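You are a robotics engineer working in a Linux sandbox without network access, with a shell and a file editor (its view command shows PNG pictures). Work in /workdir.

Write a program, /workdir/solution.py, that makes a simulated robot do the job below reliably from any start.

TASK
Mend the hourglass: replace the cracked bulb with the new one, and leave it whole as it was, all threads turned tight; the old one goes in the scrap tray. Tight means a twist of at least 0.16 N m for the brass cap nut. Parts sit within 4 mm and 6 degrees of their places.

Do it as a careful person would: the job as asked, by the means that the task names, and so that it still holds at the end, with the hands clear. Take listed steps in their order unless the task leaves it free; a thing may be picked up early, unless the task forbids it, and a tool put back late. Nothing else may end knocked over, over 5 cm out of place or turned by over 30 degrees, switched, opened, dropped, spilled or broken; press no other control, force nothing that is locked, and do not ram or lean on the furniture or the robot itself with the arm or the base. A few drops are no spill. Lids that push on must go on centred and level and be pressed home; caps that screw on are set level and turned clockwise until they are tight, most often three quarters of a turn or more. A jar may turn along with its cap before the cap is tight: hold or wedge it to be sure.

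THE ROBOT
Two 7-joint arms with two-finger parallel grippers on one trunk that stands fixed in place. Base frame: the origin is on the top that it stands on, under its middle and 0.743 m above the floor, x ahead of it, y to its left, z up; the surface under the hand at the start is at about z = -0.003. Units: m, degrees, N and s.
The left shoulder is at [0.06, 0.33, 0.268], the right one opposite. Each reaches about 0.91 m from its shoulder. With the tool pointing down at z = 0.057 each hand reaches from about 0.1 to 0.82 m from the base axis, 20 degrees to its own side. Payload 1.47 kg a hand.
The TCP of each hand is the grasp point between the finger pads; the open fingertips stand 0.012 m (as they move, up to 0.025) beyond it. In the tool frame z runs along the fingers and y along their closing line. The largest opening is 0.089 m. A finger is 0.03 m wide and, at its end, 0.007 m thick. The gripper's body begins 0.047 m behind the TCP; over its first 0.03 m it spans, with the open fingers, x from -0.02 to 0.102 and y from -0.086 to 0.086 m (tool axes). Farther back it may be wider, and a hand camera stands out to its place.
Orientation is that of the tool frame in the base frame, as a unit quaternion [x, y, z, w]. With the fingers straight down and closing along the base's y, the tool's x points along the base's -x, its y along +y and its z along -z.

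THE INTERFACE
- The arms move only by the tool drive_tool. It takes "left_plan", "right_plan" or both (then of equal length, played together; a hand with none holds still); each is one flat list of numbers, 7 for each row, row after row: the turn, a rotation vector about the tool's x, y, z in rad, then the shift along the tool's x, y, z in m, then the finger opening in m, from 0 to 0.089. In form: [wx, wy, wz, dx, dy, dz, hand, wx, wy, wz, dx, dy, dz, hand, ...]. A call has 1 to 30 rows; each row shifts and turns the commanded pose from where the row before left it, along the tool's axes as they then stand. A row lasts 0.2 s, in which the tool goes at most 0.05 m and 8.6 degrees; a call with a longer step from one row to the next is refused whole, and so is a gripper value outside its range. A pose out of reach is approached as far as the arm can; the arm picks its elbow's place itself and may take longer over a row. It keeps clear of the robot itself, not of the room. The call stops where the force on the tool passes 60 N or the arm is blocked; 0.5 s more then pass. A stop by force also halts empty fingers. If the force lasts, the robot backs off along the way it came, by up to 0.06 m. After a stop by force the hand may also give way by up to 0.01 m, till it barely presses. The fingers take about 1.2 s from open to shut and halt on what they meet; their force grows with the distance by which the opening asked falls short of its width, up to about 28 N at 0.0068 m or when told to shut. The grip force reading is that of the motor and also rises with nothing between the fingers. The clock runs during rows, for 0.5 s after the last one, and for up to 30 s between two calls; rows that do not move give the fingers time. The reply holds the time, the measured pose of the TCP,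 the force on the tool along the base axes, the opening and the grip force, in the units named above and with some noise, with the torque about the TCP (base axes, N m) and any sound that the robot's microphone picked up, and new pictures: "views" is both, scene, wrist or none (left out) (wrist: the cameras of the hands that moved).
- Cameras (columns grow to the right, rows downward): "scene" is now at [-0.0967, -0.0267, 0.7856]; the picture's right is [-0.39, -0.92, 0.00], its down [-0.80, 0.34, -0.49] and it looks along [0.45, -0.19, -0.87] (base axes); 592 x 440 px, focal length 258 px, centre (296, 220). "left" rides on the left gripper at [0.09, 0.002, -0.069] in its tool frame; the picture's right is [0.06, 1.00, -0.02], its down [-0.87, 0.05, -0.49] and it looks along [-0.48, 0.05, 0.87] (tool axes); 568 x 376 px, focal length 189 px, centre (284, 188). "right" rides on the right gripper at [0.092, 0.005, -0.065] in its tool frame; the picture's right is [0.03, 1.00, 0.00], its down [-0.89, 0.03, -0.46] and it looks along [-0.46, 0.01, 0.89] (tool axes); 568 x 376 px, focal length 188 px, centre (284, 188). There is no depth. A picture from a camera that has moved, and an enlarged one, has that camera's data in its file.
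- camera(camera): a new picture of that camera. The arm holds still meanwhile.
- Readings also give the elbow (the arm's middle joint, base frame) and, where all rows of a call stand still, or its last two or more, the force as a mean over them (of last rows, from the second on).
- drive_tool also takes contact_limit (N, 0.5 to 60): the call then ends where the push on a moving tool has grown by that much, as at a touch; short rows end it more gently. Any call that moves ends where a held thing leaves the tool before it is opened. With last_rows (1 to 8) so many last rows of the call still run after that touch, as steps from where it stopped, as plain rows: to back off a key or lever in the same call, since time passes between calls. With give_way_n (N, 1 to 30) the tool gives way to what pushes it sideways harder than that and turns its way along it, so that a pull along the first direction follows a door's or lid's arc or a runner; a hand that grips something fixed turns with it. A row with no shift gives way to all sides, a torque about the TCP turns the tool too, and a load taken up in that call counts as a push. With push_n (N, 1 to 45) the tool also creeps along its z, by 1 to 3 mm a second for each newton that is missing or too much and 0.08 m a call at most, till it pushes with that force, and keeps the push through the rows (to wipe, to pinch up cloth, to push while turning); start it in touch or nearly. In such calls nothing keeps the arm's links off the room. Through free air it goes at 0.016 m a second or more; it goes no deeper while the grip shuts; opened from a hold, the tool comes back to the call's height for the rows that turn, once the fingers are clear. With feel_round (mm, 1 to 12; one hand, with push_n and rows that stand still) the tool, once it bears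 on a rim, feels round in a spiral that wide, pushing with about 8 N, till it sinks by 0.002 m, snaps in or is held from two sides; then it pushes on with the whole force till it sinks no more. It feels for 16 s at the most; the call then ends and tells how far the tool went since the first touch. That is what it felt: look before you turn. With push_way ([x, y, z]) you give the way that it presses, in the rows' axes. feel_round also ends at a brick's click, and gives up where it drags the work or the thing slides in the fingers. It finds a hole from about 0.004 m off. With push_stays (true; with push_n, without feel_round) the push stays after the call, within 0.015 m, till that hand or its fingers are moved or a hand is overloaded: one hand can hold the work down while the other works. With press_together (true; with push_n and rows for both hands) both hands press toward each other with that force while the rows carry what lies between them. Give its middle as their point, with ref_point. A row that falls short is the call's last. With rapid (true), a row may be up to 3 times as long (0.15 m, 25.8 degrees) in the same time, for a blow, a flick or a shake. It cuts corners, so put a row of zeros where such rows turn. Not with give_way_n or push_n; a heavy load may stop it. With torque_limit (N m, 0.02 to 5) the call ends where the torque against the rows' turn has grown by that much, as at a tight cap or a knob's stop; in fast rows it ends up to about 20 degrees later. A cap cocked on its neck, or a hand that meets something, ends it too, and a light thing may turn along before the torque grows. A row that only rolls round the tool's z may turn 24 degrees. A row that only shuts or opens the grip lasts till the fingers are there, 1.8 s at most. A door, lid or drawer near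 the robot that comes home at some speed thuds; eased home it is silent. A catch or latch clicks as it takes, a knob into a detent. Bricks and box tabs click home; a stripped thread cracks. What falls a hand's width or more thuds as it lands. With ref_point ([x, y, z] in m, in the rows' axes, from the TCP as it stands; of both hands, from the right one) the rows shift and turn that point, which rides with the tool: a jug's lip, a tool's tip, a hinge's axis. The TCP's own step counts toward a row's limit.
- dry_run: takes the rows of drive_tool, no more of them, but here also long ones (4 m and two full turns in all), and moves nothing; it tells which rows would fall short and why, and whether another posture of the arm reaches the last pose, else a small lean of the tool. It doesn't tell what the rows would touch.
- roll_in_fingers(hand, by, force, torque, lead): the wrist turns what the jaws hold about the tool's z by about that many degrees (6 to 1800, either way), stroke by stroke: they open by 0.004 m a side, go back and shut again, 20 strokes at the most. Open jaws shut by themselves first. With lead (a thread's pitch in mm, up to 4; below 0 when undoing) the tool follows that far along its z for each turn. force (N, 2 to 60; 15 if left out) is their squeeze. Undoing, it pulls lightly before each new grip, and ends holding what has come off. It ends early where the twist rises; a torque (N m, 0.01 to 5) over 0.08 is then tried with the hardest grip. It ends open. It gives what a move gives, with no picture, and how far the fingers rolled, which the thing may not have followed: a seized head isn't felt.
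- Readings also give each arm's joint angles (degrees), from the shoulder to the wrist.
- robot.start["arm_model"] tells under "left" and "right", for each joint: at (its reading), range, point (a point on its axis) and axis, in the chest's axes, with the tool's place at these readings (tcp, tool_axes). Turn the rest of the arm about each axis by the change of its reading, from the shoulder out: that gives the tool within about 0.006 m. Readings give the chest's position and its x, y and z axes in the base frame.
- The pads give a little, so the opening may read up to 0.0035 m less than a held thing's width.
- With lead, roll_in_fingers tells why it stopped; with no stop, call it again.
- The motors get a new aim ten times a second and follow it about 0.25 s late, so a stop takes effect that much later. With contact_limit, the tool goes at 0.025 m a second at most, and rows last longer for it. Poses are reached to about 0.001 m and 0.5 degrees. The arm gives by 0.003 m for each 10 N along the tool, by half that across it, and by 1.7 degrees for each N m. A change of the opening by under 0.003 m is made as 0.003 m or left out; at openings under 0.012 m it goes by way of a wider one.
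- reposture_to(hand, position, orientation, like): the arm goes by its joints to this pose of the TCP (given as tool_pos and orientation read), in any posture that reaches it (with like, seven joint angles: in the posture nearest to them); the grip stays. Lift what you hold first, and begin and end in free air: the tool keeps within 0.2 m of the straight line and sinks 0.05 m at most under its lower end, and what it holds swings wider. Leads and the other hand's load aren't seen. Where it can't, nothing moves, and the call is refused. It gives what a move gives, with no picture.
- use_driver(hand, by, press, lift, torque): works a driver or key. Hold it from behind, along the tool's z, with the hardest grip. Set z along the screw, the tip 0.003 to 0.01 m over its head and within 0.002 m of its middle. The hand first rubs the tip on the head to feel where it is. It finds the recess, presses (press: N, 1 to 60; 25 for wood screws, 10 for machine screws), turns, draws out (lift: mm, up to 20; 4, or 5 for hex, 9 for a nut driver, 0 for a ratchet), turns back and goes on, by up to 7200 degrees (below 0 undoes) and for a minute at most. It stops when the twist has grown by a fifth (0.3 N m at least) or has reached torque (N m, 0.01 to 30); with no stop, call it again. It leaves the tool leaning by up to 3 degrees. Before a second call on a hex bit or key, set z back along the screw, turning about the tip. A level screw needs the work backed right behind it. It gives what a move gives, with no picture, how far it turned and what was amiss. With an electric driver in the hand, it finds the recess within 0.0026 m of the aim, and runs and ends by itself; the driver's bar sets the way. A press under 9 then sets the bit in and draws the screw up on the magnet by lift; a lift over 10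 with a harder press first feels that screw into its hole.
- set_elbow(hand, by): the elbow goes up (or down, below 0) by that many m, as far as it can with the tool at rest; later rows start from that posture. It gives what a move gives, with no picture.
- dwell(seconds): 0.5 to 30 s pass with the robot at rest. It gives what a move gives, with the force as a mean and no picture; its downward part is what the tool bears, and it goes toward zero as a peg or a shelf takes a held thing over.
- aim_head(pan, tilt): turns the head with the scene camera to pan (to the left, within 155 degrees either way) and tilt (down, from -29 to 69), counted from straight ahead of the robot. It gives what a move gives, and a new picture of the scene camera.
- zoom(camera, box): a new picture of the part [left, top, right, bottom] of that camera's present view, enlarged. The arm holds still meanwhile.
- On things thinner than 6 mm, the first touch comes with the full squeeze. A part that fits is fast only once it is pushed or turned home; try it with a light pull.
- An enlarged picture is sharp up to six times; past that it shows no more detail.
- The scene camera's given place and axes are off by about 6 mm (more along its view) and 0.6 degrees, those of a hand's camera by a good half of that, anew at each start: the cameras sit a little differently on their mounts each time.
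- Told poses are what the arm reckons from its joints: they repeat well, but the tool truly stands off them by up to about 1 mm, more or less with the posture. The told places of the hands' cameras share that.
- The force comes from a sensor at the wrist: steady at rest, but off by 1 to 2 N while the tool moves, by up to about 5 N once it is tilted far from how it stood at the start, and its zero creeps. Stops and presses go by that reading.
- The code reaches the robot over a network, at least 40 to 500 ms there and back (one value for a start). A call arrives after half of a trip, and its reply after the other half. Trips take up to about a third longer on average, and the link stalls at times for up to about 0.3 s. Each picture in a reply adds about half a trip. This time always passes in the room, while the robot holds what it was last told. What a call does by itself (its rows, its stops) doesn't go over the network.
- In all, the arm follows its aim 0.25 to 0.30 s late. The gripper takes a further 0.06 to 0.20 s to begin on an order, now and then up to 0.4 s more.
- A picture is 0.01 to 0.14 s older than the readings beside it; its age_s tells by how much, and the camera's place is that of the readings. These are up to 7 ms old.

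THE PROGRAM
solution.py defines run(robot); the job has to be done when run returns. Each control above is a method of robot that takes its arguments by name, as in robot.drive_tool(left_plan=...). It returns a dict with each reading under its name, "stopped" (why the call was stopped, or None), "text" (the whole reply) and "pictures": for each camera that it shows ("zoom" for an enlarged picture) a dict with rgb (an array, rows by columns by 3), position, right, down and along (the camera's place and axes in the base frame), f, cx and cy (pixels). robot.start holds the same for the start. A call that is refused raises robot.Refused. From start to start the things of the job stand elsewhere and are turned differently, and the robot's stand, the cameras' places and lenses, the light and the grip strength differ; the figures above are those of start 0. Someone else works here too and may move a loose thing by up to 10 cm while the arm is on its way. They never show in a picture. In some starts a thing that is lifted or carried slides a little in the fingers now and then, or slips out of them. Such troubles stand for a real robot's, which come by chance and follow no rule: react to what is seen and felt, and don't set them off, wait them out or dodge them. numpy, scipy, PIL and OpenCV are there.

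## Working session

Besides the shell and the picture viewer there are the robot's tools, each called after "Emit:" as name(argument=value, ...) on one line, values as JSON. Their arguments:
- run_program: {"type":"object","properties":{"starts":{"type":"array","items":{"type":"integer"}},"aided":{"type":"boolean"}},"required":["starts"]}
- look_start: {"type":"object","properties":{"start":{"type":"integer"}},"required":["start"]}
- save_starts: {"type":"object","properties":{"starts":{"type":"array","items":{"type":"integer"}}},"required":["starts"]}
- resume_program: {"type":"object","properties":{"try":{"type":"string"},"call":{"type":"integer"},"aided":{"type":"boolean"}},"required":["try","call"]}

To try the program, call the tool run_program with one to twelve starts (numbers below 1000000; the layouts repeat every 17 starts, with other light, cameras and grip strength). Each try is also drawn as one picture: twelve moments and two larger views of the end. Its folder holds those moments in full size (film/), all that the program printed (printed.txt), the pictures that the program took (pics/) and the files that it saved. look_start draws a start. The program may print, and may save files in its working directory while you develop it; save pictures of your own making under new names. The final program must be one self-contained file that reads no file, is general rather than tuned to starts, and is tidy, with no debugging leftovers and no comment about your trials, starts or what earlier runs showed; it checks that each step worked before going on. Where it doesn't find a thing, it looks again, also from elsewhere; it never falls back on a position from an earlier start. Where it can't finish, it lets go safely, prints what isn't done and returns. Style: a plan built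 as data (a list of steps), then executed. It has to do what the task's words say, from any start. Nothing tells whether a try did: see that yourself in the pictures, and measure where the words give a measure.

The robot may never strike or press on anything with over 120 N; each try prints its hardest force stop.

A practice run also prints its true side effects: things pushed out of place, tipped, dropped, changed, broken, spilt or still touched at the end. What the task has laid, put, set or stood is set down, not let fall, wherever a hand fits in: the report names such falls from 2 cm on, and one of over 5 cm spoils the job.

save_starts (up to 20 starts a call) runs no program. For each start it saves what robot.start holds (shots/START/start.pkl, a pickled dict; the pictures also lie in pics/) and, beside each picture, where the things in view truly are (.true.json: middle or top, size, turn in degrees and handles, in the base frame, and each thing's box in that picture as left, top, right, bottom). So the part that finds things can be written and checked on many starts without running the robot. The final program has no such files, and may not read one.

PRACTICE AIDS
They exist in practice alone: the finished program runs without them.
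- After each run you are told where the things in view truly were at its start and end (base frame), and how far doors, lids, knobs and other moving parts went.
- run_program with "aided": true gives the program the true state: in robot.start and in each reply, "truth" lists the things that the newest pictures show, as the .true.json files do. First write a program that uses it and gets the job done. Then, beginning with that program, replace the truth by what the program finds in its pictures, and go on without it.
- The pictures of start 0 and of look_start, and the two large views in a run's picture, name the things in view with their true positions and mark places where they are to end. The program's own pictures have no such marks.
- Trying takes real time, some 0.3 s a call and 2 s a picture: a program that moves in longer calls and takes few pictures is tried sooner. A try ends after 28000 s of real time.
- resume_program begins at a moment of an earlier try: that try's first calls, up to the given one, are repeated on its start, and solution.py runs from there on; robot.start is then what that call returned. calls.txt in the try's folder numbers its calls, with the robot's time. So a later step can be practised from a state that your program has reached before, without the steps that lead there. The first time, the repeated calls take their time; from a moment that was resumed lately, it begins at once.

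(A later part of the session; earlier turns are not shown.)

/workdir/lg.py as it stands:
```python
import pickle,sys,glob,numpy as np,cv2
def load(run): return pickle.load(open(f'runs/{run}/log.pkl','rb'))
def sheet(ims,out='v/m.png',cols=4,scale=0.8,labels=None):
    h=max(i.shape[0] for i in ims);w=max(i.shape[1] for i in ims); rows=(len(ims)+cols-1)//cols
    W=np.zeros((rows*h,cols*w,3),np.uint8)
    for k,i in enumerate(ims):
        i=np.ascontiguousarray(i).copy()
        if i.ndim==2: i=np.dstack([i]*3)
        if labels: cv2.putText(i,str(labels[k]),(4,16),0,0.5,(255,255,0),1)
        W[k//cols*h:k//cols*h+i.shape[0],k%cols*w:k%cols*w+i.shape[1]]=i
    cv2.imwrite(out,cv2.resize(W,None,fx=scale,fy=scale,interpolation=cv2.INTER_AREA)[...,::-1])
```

View /workdir/v/m.png

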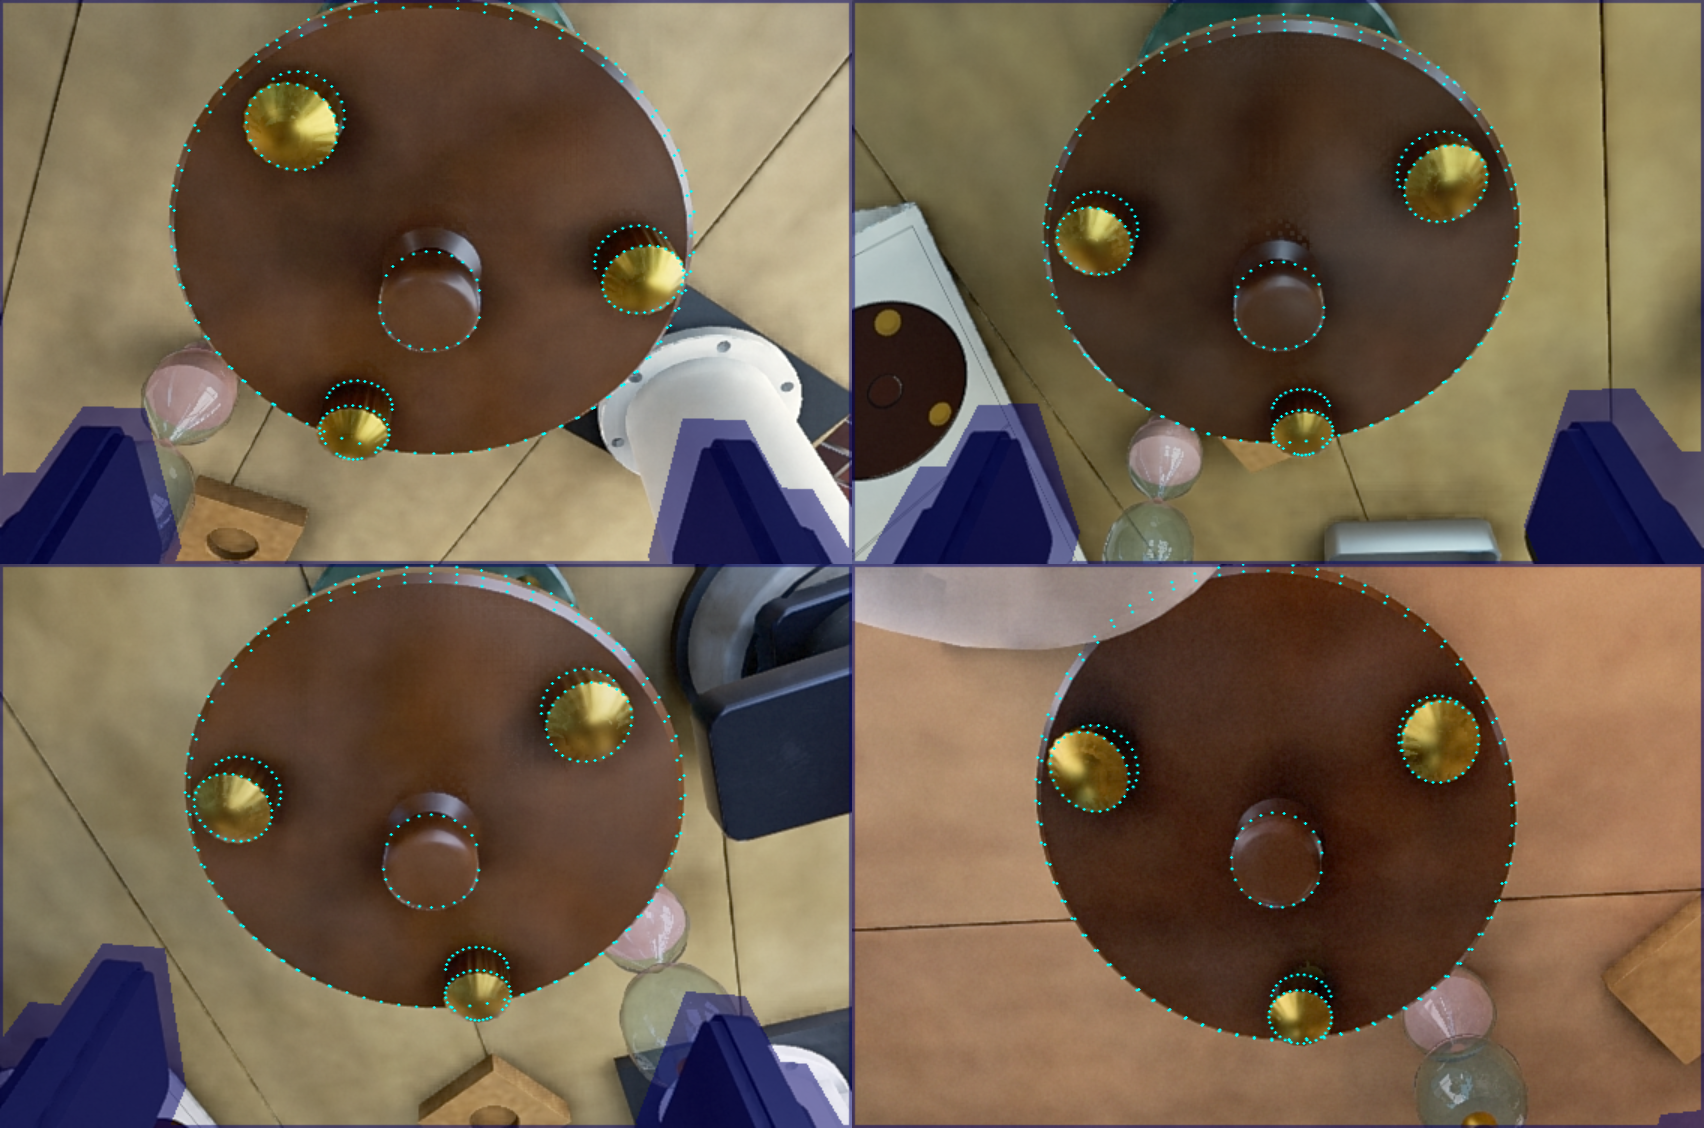

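```bash
cd /workdir && ls -la . dev runs && cat dev/p1_geometry.py && cat dev/shp.py
```

```text
.:
total 72
drwxr-xr-x  8 agent agent 4096 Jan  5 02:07 .
drwxr-xr-x 22 root  root  4096 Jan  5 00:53 ..
drwxr-xr-x  2 agent agent 4096 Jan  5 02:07 dev
-rw-r--r--  1 agent agent  692 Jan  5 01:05 lay.py
-rw-r--r--  1 agent agent  664 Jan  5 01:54 lg.py
-rw-r--r--  1 agent agent  697 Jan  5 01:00 mont.py
drwxr-xr-x  2 agent agent 4096 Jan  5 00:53 pics
drwxr-xr-x 16 agent agent 4096 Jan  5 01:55 runs
-rw-r--r--  1 agent agent  155 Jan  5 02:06 sh.sh
drwxr-xr-x 39 agent agent 4096 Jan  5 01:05 shots
-rw-r--r--  1 agent agent 9351 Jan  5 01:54 solution.py
drwxr-xr-x  3 agent agent 4096 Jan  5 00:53 start0
-rw-r--r--  1 agent agent 1476 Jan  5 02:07 t1.py
drwxr-xr-x  2 agent agent 4096 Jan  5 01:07 v
-rw-r--r--  1 agent agent 1910 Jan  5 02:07 vis.py

dev:
total 40
drwxr-xr-x 2 agent agent 4096 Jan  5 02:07 .
drwxr-xr-x 8 agent agent 4096 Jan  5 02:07 ..
-rw-r--r-- 1 agent agent 4985 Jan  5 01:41 arm1.py
-rw-r--r-- 1 agent agent 3187 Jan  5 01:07 base0.py
-rw-r--r-- 1 agent agent 2303 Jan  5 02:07 p1_geometry.py
-rw-r--r-- 1 agent agent 8801 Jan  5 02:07 p3_vision.py
-rw-r--r-- 1 agent agent 1638 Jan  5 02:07 shp.py

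runs:
total 64
drwxr-xr-x 16 agent agent 4096 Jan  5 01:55 .
drwxr-xr-x  8 agent agent 4096 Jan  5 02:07 ..
drwxr-xr-x  4 agent agent 4096 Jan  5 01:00 002_start10
drwxr-xr-x  4 agent agent 4096 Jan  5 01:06 004_start10
drwxr-xr-x  4 agent agent 4096 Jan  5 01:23 005_start10
drwxr-xr-x  4 agent agent 4096 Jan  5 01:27 006_start10
drwxr-xr-x  4 agent agent 4096 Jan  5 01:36 007_start10
drwxr-xr-x  4 agent agent 4096 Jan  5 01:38 007_start27
drwxr-xr-x  4 agent agent 4096 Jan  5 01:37 007_start44
drwxr-xr-x  4 agent agent 4096 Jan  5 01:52 008_start0
drwxr-xr-x  4 agent agent 4096 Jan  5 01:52 008_start1
drwxr-xr-x  4 agent agent 4096 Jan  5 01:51 008_start10
drwxr-xr-x  4 agent agent 4096 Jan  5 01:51 008_start14
drwxr-xr-x  4 agent agent 4096 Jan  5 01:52 008_start8
drwxr-xr-x  4 agent agent 4096 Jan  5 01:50 008_start9
drwxr-xr-x  4 agent agent 4096 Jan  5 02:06 009_start14
"""Mend the hourglass: take it apart, swap the cracked bulb for the new one and rebuild it.

One arm does the work and finds each part with its hand camera by fitting the part's outline;
the other arm holds the stand down while the nuts are tightened. Lengths are in metres and angles
in degrees. The plan is the list PLAN at the end of the file.
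"""
from dataclasses import dataclass

import cv2
import numpy as np
from scipy.spatial.transform import Rotation

MM = 0.001
UP = np.array([0.0, 0.0, 1.0])


class Trouble(Exception):
    """A step did not work out."""


# ---------------------------------------------------------------- geometry

def wrap(angle, period=360.0):
    return (angle + period / 2) % period - period / 2


def heading(vector):
    return float(np.degrees(np.arctan2(vector[1], vector[0])))


def toward(angle):
    """Level unit vector(s) with the given heading(s)."""
    a = np.radians(angle)
    return np.stack([np.cos(a), np.sin(a), np.zeros_like(a)], -1)


def apart(a, b):
    """Distance as seen from above."""
    return np.linalg.norm(np.asarray(a)[..., :2] - np.asarray(b)[..., :2], axis=-1)


def at_height(point, z):
    return np.array([point[0], point[1], z])


def turned(rotvec):
    return Rotation.from_rotvec(np.radians(rotvec)).as_matrix()


def turn_of(matrix):
    return np.degrees(Rotation.from_matrix(matrix).as_rotvec())


def downward(yaw):
    """Tool axes with the fingers down and the camera's side toward the heading yaw."""
    return turned(yaw * UP) @ np.diag([1.0, -1.0, -1.0])


def grid(low, high, step, z):
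    xs, ys = (np.arange(low[i], high[i] + step / 2, step) for i in (0, 1))
    return np.stack(np.meshgrid(xs, ys, [z], indexing='ij'), -1).reshape(-1, 3)


@dataclass
class Pose:
    """Where a thing is: the middle of its foot, its axes and its size against the nominal one."""
    origin: np.ndarray
    axes: np.ndarray
    scale: float = 1.0

    @property
    def yaw(self):
        return heading(self.axes[:, 0])

    @property
    def tilt(self):
        return float(np.degrees(np.arccos(np.clip(self.axes[2, 2], -1, 1))))

    def point(self, local):
        return self.origin + self.scale * np.asarray(local) @ self.axes.T

    def shifted(self, local):
        return Pose(self.point(local), self.axes, self.scale)


POINT, TANGENT, FACE_A, FACE_B, CREASE = slice(0, 3), slice(3, 6), slice(6, 9), slice(9, 12), 12
def lathe(profile, count, creases=(), sides=(), centre=(0.0, 0.0, 0.0)):
    profile = np.array(profile, float) * MM
    angles = np.arange(count) * 360 / count
    out, around = toward(angles), toward(angles + 90)
    slants = np.diff(profile, axis=0)
    slants /= np.linalg.norm(slants, axis=1, keepdims=True)
    def facing(i, shift=0.0):
        return slants[i, 1] * toward(angles + shift) - slants[i, 0] * UP
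    bits = [np.column_stack([centre + r * out + z * UP, around, facing(i - 1), facing(i), np.full(count, i in creases)])
            for i, (r, z) in enumerate(profile[1:-1], 1)]
    for side in sides:
        i, share = int(side), side % 1
        r, z = profile[i] + share * (profile[i + 1] - profile[i])
        bits.append(np.column_stack([centre + r * out + z * UP, slants[i, 0] * out + slants[i, 1] * UP, facing(i, -180 / count), facing(i, 180 / count), np.zeros(count)]))
    return np.vstack(bits)
def fingertip(opening):
    return float(np.interp(opening, [0, 0.03, 0.04, 0.055, 0.07, 0.089], [0.0245, 0.0247, 0.024, 0.022, 0.0187, 0.0123]))
def finger_blocks(opening):
    tip, inner = fingertip(opening), opening / 2
    spans = [((-0.017, 0.017), (inner - 0.001, inner + 0.009), (tip - 0.04, tip + 0.001)),
             ((-0.012, 0.012), (inner + 0.002, inner + 0.017), (tip - 0.05, tip - 0.008)),
             ((-0.017, 0.017), (inner + 0.000, inner + 0.032), (tip - 0.085, tip - 0.042))]
    return [np.array([(x, side * y, z) for x in xs for y in ys for z in zs]) for xs, ys, zs in spans for side in (-1, 1)]
```

```bash
cd /workdir && cat dev/p3_vision.py && cat vis.py && cat t1.py
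```

```text
# ---------------------------------------------------------------- vision

class View:
    """A picture with its camera. A hand camera's view also knows its tool and mounting error."""

    def __init__(self, picture, tool=None, opening=0.0, mount_error=np.zeros(6)):
        self.rgb = np.asarray(picture['rgb'])
        self.tone = np.log(self.rgb.astype(np.float32) + 25)
        self.focal = picture['f']
        self.centre = np.array([picture['cx'], picture['cy']]) - 0.5
        self.told_origin = np.array(picture['position'], float)
        told = np.column_stack([picture['right'], picture['down'], picture['along']])
        self.told_axes = turned(turn_of(told))
        self.tool = tool
        self.correct(mount_error)
        self.clear = np.zeros(self.rgb.shape[:2], np.uint8)
        self.clear[2:-2, 2:-2] = 1
        if tool is not None:
            for block in finger_blocks(opening):
                self.hide(tool.point(block))
        self.tensors = {}

    def correct(self, error):
        """Apply a mounting error: a shift along the tool's axes, a turn about the camera's."""
        self.error = np.array(error)
        self.origin = self.told_origin + (self.tool.axes @ self.error[:3] if self.tool else 0)
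        self.axes = self.told_axes @ turned(self.error[3:])

    def hide(self, corners):
        """Leave out what lies behind the convex body with these corners."""
        pixels = np.clip(self.project(corners), -20000, 20000).astype(np.int32)
        cv2.fillConvexPoly(self.clear, cv2.convexHull(pixels), 0)

    def project(self, points):
        local = (points - self.origin) @ self.axes
        return self.centre + self.focal * local[..., :2] / np.maximum(local[..., 2:], 1e-4)

    def pixel_size(self, point):
        return max((point - self.origin) @ self.axes[:, 2], 0.02) / self.focal

    def read(self, image, pixels):
        """Values of an image at the pixels, and which of the pixels are in clear view."""
        rows = np.clip(pixels[..., 1] + 0.5, 0, image.shape[0] - 1).astype(np.intp)
        columns = np.clip(pixels[..., 0] + 0.5, 0, image.shape[1] - 1).astype(np.intp)
        return image[rows, columns], self.clear[rows, columns] > 0

    def tensor(self, blur):
        """Products (xx, xy, yy) of the colour gradient, in units of the picture's grain."""
        blur = float(np.clip(round(blur * 2) / 2, 1.0, 5.0))
        if blur not in self.tensors:
            smooth = cv2.GaussianBlur(self.tone, (0, 0), blur)
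            gx, gy = (cv2.Scharr(smooth, -1, 1 - i, i) * (blur / 32) for i in (0, 1))
            products = np.dstack([(gx * gx).sum(2), (gx * gy).sum(2), (gy * gy).sum(2)])
            grain = np.percentile(products[..., 0] + products[..., 2], 35)
            self.tensors[blur] = products / (6 * grain + 0.02 ** 2)
        return self.tensors[blur]


def edge_power(tensor, normals):
    """Squared gradient across an edge with these normals, and how like that edge it is (0 to 1)."""
    nx, ny = normals[..., 0], normals[..., 1]
    across = np.maximum(tensor[..., 0] * nx * nx + 2 * tensor[..., 1] * nx * ny
                        + tensor[..., 2] * ny * ny, 0)
    along = np.maximum(tensor[..., 0] + tensor[..., 2] - across, 0)
    return across, across / (across + 10 * along + 1)


def trace(view, outline, pose, shifts=0.0):
    """Pixels and picture normals of an outline's bits, and which of them make an edge there."""
    points = pose.point(outline[:, POINT]) + shifts
    sight = view.origin - points
    first, second = (np.einsum('...ij,ij->...i', sight, outline[:, face] @ pose.axes.T) > 0
                     for face in (FACE_A, FACE_B))
    pixels = view.project(points)
    along = view.project(points + 1e-4 * outline[:, TANGENT] @ pose.axes.T) - pixels
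    along /= np.linalg.norm(along, axis=-1, keepdims=True) + 1e-12
    shown = (first != second) | (first & (outline[:, CREASE] > 0))
    return pixels, along[..., ::-1] * [1, -1], shown


def edge_scores(views, outline, pose, origins, step):
    """For each origin, the share of the outline that the views show as edges."""
    found, seen, wanted = np.zeros((3, len(origins)))
    for view in views:
        tensor = view.tensor(0.5 * step / view.pixel_size(origins.mean(0) + outline[:, 2].mean() * UP))
        for part in np.array_split(np.arange(len(origins)), len(origins) * len(outline) // 200000 + 1):
            pixels, normals, shown = trace(view, outline, pose, (origins[part] - pose.origin)[:, None])
            values, clear = view.read(tensor, pixels)
            found[part] += (edge_power(values, normals)[1] * (shown & clear)).sum(1)
            seen[part] += (shown & clear).sum(1)
            wanted[part] += shown.sum(1)
    return found / np.maximum(seen, 0.5 * wanted + 1e-9)


def search(views, outline, pose, reach, step, turns=(0.0,)):
    """Best pose of an outline within reach of the given one, at the same height, and its score."""
    origins = grid(pose.origin[:2] - reach, pose.origin[:2] + reach, step, pose.origin[2])
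    best, best_score = pose, -1.0
    for turn in turns:
        trial = Pose(pose.origin, turned(turn * UP) @ pose.axes, pose.scale)
        scores = edge_scores(views, outline, trial, origins, step)
        if scores.max() > best_score:
            best, best_score = Pose(origins[scores.argmax()], trial.axes, pose.scale), scores.max()
    return best, best_score


def nearest_edges(view, outline, pose, spread):
    """The shown bits of an outline, each with the picture's edge near it, its normal and a weight."""
    pixels, normals, shown = trace(view, outline, pose)
    shown &= view.read(view.clear, pixels)[1]
    pixels, normals = pixels[shown], normals[shown]
    if not shown.any():
        return outline[shown, POINT], pixels, normals, np.zeros(0)
    offsets = np.arange(-np.ceil(2.5 * spread) - 1, np.ceil(2.5 * spread) + 1.5)
    lines = (pixels[:, None] + offsets[:, None] * normals[:, None]).astype(np.float32)
    tensor = cv2.remap(view.tensor(max(1.0, spread / 4)), lines[..., 0], lines[..., 1], cv2.INTER_LINEAR)
    across, likeness = edge_power(tensor, normals[:, None])
    before, here, after = np.sqrt([across[:, :-2], across[:, 1:-1], across[:, 2:]])
    likeness = likeness[:, 1:-1] * ((here > before) & (here >= after))
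    merit = likeness * here ** 0.3 * np.exp(-0.5 * (offsets[1:-1] / spread) ** 2)
    pick = np.arange(len(pixels)), merit.argmax(1)
    bend = np.minimum(before[pick] - 2 * here[pick] + after[pick], -1e-6)
    offset = offsets[1:-1][pick[1]] + np.clip(0.5 * (before[pick] - after[pick]) / bend, -0.5, 0.5)
    return outline[shown, POINT], pixels + offset[:, None] * normals, normals, likeness[pick]


def fit(views, outline, pose, xy=3 * MM, z=0.0, tilt=0.0, yaw=0.0, scale=0.0, mount=(0.0,) * 6,
        spread=1.2 * MM):
    """Pull an outline onto the edges in the views. Each keyword says how uncertain that is.

    Gives the pose and the share of the outline that lies on edges. With a mount uncertainty the
    views' common mounting error is fitted too.
    """
    freedom = np.array([xy, xy, z, tilt, tilt, yaw, scale, *mount])
    free = np.flatnonzero(freedom)
    first_error = views[0].error

    def posed(steps):
        change = np.zeros(len(freedom))
        change[free] = steps * freedom[free]
        if any(mount):
            for view in views:
                view.correct(first_error + change[7:])
        return Pose(pose.origin + change[:3], turned(change[3:6]) @ pose.axes, pose.scale + change[6])

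    def misses(steps):
        trial = posed(steps)
        return np.concatenate([((view.project(trial.point(bits)) - edges) * normals).sum(1) / width
                               for view, width, (bits, edges, normals, _) in zip(views, widths, matches)])

    sizes = np.array([view.pixel_size(pose.point(outline[:, POINT].mean(0))) for view in views])
    steps = np.zeros(len(free))
    for tolerance in np.geomspace(spread, 0.35 * MM, 8):
        widths = np.maximum(tolerance / sizes, 1.0)
        matches = [nearest_edges(view, outline, posed(steps), w) for view, w in zip(views, widths)]
        quality = np.concatenate([match[3] for match in matches])
        miss = misses(steps)
        slopes = np.column_stack([(misses(steps + 0.01 * e) - miss) / 0.01 for e in np.eye(len(free))])
        for _ in range(4):
            weights = quality / (1 + miss ** 2) ** 2
            move = -np.linalg.solve(slopes.T * weights @ slopes + np.eye(len(free)),
                                    slopes.T @ (weights * miss) + steps)
            steps, miss = steps + move, miss + slopes @ move
    result = posed(steps)
    wanted = sum(trace(view, outline, result)[2].sum() for view in views)
    return result, float((quality * (np.abs(miss) < 1.5)).sum() / max(len(miss), 0.5 * wanted, 1))


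exec(open('dev/p1_geometry.py').read()); 
import os
exec(open('dev/p2_shapes.py' if os.path.exists('dev/p2_shapes.py') else 'dev/shp.py').read()); exec(open('dev/p3_vision.py').read())
from lg import *
def V(c,err=np.zeros(6)):
    if c['rgb'].shape[0]==440: return View(c)
    return View(c,Pose(c['p'],c['R']),c['w'],c.get('err',err) if not np.any(err) else err)
def draw(v,outline,pose,im=None,up=1,gain=1.0):
    if im is None:
        im=(255*(v.rgb/255.)**(1/gain)).astype(np.uint8); im[v.clear==0]=im[v.clear==0]//2+np.array([0,0,50],np.uint8)
        im=cv2.resize(im,None,fx=up,fy=up)
    px,n,sh=trace(v,outline,pose)
    for p in px[sh]:
        if np.abs(p).max()<2000: cv2.circle(im,tuple(np.round(((p+.5)*up-.5)*16).astype(int).tolist()),14,(0,255,255),-1,cv2.LINE_AA,4)
    return im
def truth(c,n): return [t for t in c['truth'] or [] if t['name']==n]
def tpose(t,d,dy=90):
    return Pose(np.array([*t['centre'][:2],t['foot_top_z'][0]]),turned((t['yaw']+dy)*UP),t['size'][0]/d)
def ringres(views,outline,pose,acc,key):
    # per-ring least squares for (dr,dz)
    for v in views:
        w=max(1,0.5*MM/v.pixel_size(pose.origin))
        for name,o,cen in key:
            b,e,n,q=nearest_edges(v,o,pose,w)
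            if not len(b): continue
            f=lambda b:((v.project(pose.point(b))-e)*n).sum(1)/w
            rad=b-cen; rad[:,2]=0; r=np.linalg.norm(rad,axis=1); rad/=r[:,None]
            m=f(b); J=np.column_stack([f(b+MM*.1*rad)-m,f(b+MM*.1*UP)-m])*10; W=q/(1+m*m)**2
            for i in range(len(b)): acc.setdefault((name,round(r[i]*1e3,1),round((b[i,2]-cen[2])*1e3,1)),[]).append((*J[i],m[i],W[i],q[i]*(abs(m[i])<1.5)))
def report(acc):
    for k,a in sorted(acc.items(),key=lambda x:(x[0][0],x[0][2])):
        a=np.array(a); J,m,W=a[:,:2],a[:,2],a[:,3]
        print(k[0],k[1],k[2],len(a),'d',(-np.linalg.solve(J.T*W@J+np.eye(2),J.T@(W*m))).round(2),'q %.2f'%a[:,4].mean())
from vis import *
posts=0.052*toward(np.array([0,120,240.]))
rim=lathe([(0,0),(68,1),(68,10.5),(66.5,12),(0,12)],72,creases=(2,3))
knob=lathe([(8,18),(12,22),(12,29),(9.5,32),(0,32)],24)
nutp=[(0,0),(9.8,0),(9.8,10),(6,14.5),(3,16),(0,16.5)]
nuts=[lathe(nutp,30,creases=(2,),centre=p+.012*UP) for p in posts]
top=np.vstack([rim,knob,*nuts]); acc={}; ims=[]; import time
for s in (0,1,8,9,10,14):
    L=load(f'008_start{s}'); cs=[c for c in L if c['tag']=='top']; vs=[V(c) for c in cs]
    t=[t for c in L[:8] for t in truth(c,'walnut top plate')][0]; p0=tpose(t,0.136); t0=time.time()
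    ps=[]
    for v in vs:
        p,sc=search([v],top,p0,0.01,0.001); p,sc=fit([v],top,p,z=3*MM,yaw=2); ps.append(p)
    A=np.vstack([np.hstack([np.eye(3),-v.tool.axes[:,:2]]) for v in vs]); x=np.linalg.lstsq(A,np.concatenate([p.origin for p in ps]),rcond=None)[0]
    for v in vs: v.correct([*x[3:],0,0,0,0])
    p,sc=fit(vs,top,Pose(x[:3],ps[0].axes,p0.scale),z=5*MM,yaw=2,scale=.03,tilt=.1,mount=(3*MM,3*MM,0,.4,.4,.4))
    print(s,'%.2f'%sc,((p.origin-p0.origin)*1e3).round(1),'%.1f %.3f %.3f'%(p.yaw-p0.yaw,p.scale,p0.scale),(vs[0].error*[1e3,1e3,1e3,1,1,1]).round(2),'%.1fs'%(time.time()-t0),[((fit([v],top,p,z=MM,yaw=1)[0].origin-p.origin)*1e3).round(2).tolist() for v in vs])
    ringres(vs,top,p,acc,[('rim',rim,0*UP),('knob',knob,0*UP)]+[('nut',n,q+.012*UP) for n,q in zip(nuts,posts)])
    ims.append(draw(vs[1],top,p,up=1.5,gain=1.3))
report(acc); sheet(ims[:4],cols=2,scale=1)
```

```bash
cd /workdir && cat dev/arm1.py && cat lg.py && cat lay.py && cat mont.py
```

```text
import numpy as np, cv2, pickle, time
from scipy.spatial.transform import Rotation

def wrap(a): return (np.asarray(a)+180.0)%360.0-180.0
def heading(v): return np.degrees(np.arctan2(v[1],v[0]))
def unit(deg): 
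    a=np.radians(deg); return np.stack([np.cos(a),np.sin(a),0*a],-1)
def downward(yaw):
    c,s,_=unit(yaw); return np.array([[c,s,0],[s,-c,0],[0,0,-1.]])
UP=np.array([0,0,1.])
def project(c,P):
    d=np.asarray(P)-c['position']; z=d@c['along']
    return np.stack([c['cx']+c['f']*(d@c['right'])/z,c['cy']+c['f']*(d@c['down'])/z],-1)
LOG=[]; LOGF=open('log.txt','w')
def log(*a): print(*a,file=LOGF,flush=True)
class Arm:
    def __init__(s,robot,side):
        s.r=robot;s.side=side;s.last=robot.start;s.w=0.089
        s.shoulder=np.array([0.06,0.33 if side=='left' else -0.33,0.268]); s.sg=1 if side=='right' else -1
        c=robot.camera(camera=side)['pictures'][side]
        s.cp=s.R.T@(c['position']-s.p); s.cR=s.R.T@np.array([c['right'],c['down'],c['along']]).T; s.f=c['f']
    @property
    def p(s): return np.array(s.last[s.side+'_tool_pos'])
    @property
    def R(s): return Rotation.from_quat(s.last[s.side+'_orientation']).as_matrix()
    @property
    def yaw(s): return heading(s.R[:,0])
    def az(s,p): return heading(np.array(p)[:2]-s.shoulder[:2])
    @property
    def twist(s): return float(wrap(s.yaw-s.az(s.p)))
    def g(s,k): return s.last.get(s.side+'_'+k)
    def show(s,tag=''):
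        log(tag,'t',s.last['clock'],s.p,'tw %.1f'%s.twist,s.R[:2,2].round(3),'F',s.g('mean force') or s.g('force'),'T',s.g('torque'),'w',s.g('width'),s.g('grip_force'),'q',np.round(s.g('joint angles')).astype(int).tolist(),str(s.last['stopped'])[:150],{k:v for k,v in s.last.items() if not k.startswith(('left','right','chest','head','truth','clock','text','pict','stopped','arm_m'))})
    def call(s,name,**kw):
        s.last=getattr(s.r,name)(**kw)
        if s.last['stopped'] or 'sound' in s.last['text']: s.show('   !')
        return s.last
    def rows(s,rows,**kw):
        for i in range(0,len(rows),30):
            s.call('drive_tool',**{s.side+'_plan':[float(x) for r in rows[i:i+30] for x in r]},**kw)
            if s.last['stopped']: break
        return s.last['stopped']
    def follow(s,poses,still=0,**kw):
        p0,R0=s.p,s.R; rows=[]
        for p,R in poses:
            rows.append([*np.round(Rotation.from_matrix(R0.T@R).as_rotvec(),7),*np.round(R0.T@(p-p0),7),s.w]); p0,R0=p,R
        return s.rows(rows+[[0]*6+[s.w]]*still,**kw)
    def go(s,p=None,tw=None,w=None,step=0.04,yaw=None,**kw):
        p0=s.p; p=p0 if p is None else np.array(p,float); t0=s.twist
        if w is not None: s.w=w
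        if tw is None: tw=float(wrap((s.yaw if yaw is None else yaw)-s.az(p)))
        a0,a1=s.az(p0),s.az(p); r0,r1=[np.linalg.norm((q-s.shoulder)[:2]) for q in (p0,p)]
        L=np.sqrt((np.radians(a1-a0)*max(r0,r1))**2+(r1-r0)**2+(p-p0)[2]**2)
        n=int(max(1,np.ceil(L/step),np.ceil(abs(a1-a0)/8)))
        turn=a1+tw-a0-t0; part=np.clip(turn,-8.2*n,8.2*n); poses=[]
        for f in np.arange(1,n+1)/n:
            q=s.shoulder+unit(a0+(a1-a0)*f)*(r0+(r1-r0)*f); q[2]=p0[2]+(p-p0)[2]*f
            poses.append((q,downward(a0+t0+part*f)))
        m=int(np.ceil(abs(turn-part)/23.9))
        poses+=[(q,downward(a0+t0+part+(turn-part)*(i+1)/m)) for i in range(m)]
        return s.follow(poses,**kw)
    def z(s,z,**kw): return s.go([*s.p[:2],z],**kw)
    def grip(s,w):
        s.w=w; return s.rows([[0]*6+[w]]*2)
    def natural(s,p,tw):
        d=np.array(p)-s.shoulder; h=np.hypot(*d[:2])-0.076; v=d[2]+0.247; D=np.hypot(h,v); a,b=0.2977,0.3512
        lean=np.degrees(np.arctan2(h,v)-np.arccos((a*a+D*D-b*b)/(2*a*D)))-10.16
        bend=180-np.degrees(np.arccos((a*a+b*b-D*D)/(2*a*b)))+22.9
        return [s.sg*s.az(p),lean,0,bend,0,180-lean-bend,-s.sg*tw]
    def repost(s,p,tw):
        s.call('reposture_to',hand=s.side,position=[float(x) for x in p],orientation=[float(x) for x in Rotation.from_matrix(downward(s.az(p)+tw)).as_quat()],like=[float(x) for x in s.natural(p,tw)]); log('nat',np.round(s.natural(p,tw))); s.show('repost')
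    def cam(s):
        A=s.R@s.cR
        return dict(position=s.p+s.R@s.cp,right=A[:,0],down=A[:,1],along=A[:,2],f=s.f,cx=284.,cy=188.)
    def keep(s,r,name,tag):
        c=dict(r['pictures'][name]); c.update(p=s.p,R=s.R,tag=tag,truth=r.get('truth'),w=s.g('width'),side=s.side); LOG.append(c); see(r); return c
    def snap(s,tag=''): return s.keep(s.r.camera(camera=s.side),s.side,tag)
    def zoom(s,P,rad,tag=''):
        c=s.cam(); P=np.array(P); uv=project(c,P); h=max(32,c['f']*rad/((P-c['position'])@c['along'])); h=min(h,187); w=h*568/376
        u=np.clip(uv[0],w,568-w); v=np.clip(uv[1],h,376-h)
        return s.keep(s.r.zoom(camera=s.side,box=[int(u-w),int(v-h),int(u+w),int(v+h)]),'zoom',tag)
TR={}
def see(r):
    for t in r.get('truth') or []: TR[t['name']]=t
def C(n): return np.array(TR[n].get('centre',TR[n].get('top')))
def dump(): pickle.dump(LOG,open('log.pkl','wb'))
import pickle,sys,glob,numpy as np,cv2
def load(run): return pickle.load(open(f'runs/{run}/log.pkl','rb'))
def sheet(ims,out='v/m.png',cols=4,scale=0.8,labels=None):
    h=max(i.shape[0] for i in ims);w=max(i.shape[1] for i in ims); rows=(len(ims)+cols-1)//cols
    W=np.zeros((rows*h,cols*w,3),np.uint8)
    for k,i in enumerate(ims):
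        i=np.ascontiguousarray(i).copy()
        if i.ndim==2: i=np.dstack([i]*3)
        if labels: cv2.putText(i,str(labels[k]),(4,16),0,0.5,(255,255,0),1)
        W[k//cols*h:k//cols*h+i.shape[0],k%cols*w:k%cols*w+i.shape[1]]=i
    cv2.imwrite(out,cv2.resize(W,None,fx=scale,fy=scale,interpolation=cv2.INTER_AREA)[...,::-1])
import json,glob,pickle,os
ss=sorted(int(s) for s in os.listdir('shots'))
for s in sorted(ss,key=lambda s:(s%17,s)):
    seen={}
    for f in glob.glob(f'shots/{s}/pics/*.true.json'):
        for t in json.load(open(f))['things']:
            seen[t['name']]=t
    g=lambda n:(seen[n].get('centre',seen[n].get('top'))[:2],seen[n]['yaw'],seen[n].get('tilt')) if n in seen else None
    print(s%17,s,'H',g('hourglass stand'),seen.get('hourglass stand',{}).get('size',[0])[0],'B',g('new bulb'),'T',g('scrap'),'C',g('cork rest'),[n for n in seen if n not in('hourglass stand','new bulb','scrap','cork rest','leaflet','scrap tray','brass cap nut','cracked bulb','walnut top plate','aloe plant')])
import sys
from PIL import Image, ImageDraw
def mont(out, files, cols=3, scale=1.0):
    ims=[Image.open(f).convert('RGB') for f in files]
    if scale!=1: ims=[i.resize((int(i.width*scale),int(i.height*scale)),Image.LANCZOS) for i in ims]
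    w=max(i.width for i in ims);h=max(i.height for i in ims)
    rows=(len(ims)+cols-1)//cols
    W=Image.new('RGB',(w*min(cols,len(ims)),h*rows))
    for k,(i,f) in enumerate(zip(ims,files)):
        W.paste(i,((k%cols)*w,(k//cols)*h))
        ImageDraw.Draw(W).text(((k%cols)*w+3,(k//cols)*h+3),'/'.join(f.split('/')[-3::2]),fill=(255,255,0))
    W.save(out)
if __name__=='__main__':
    mont(sys.argv[1],sys.argv[4:],int(sys.argv[2]),float(sys.argv[3]))
```

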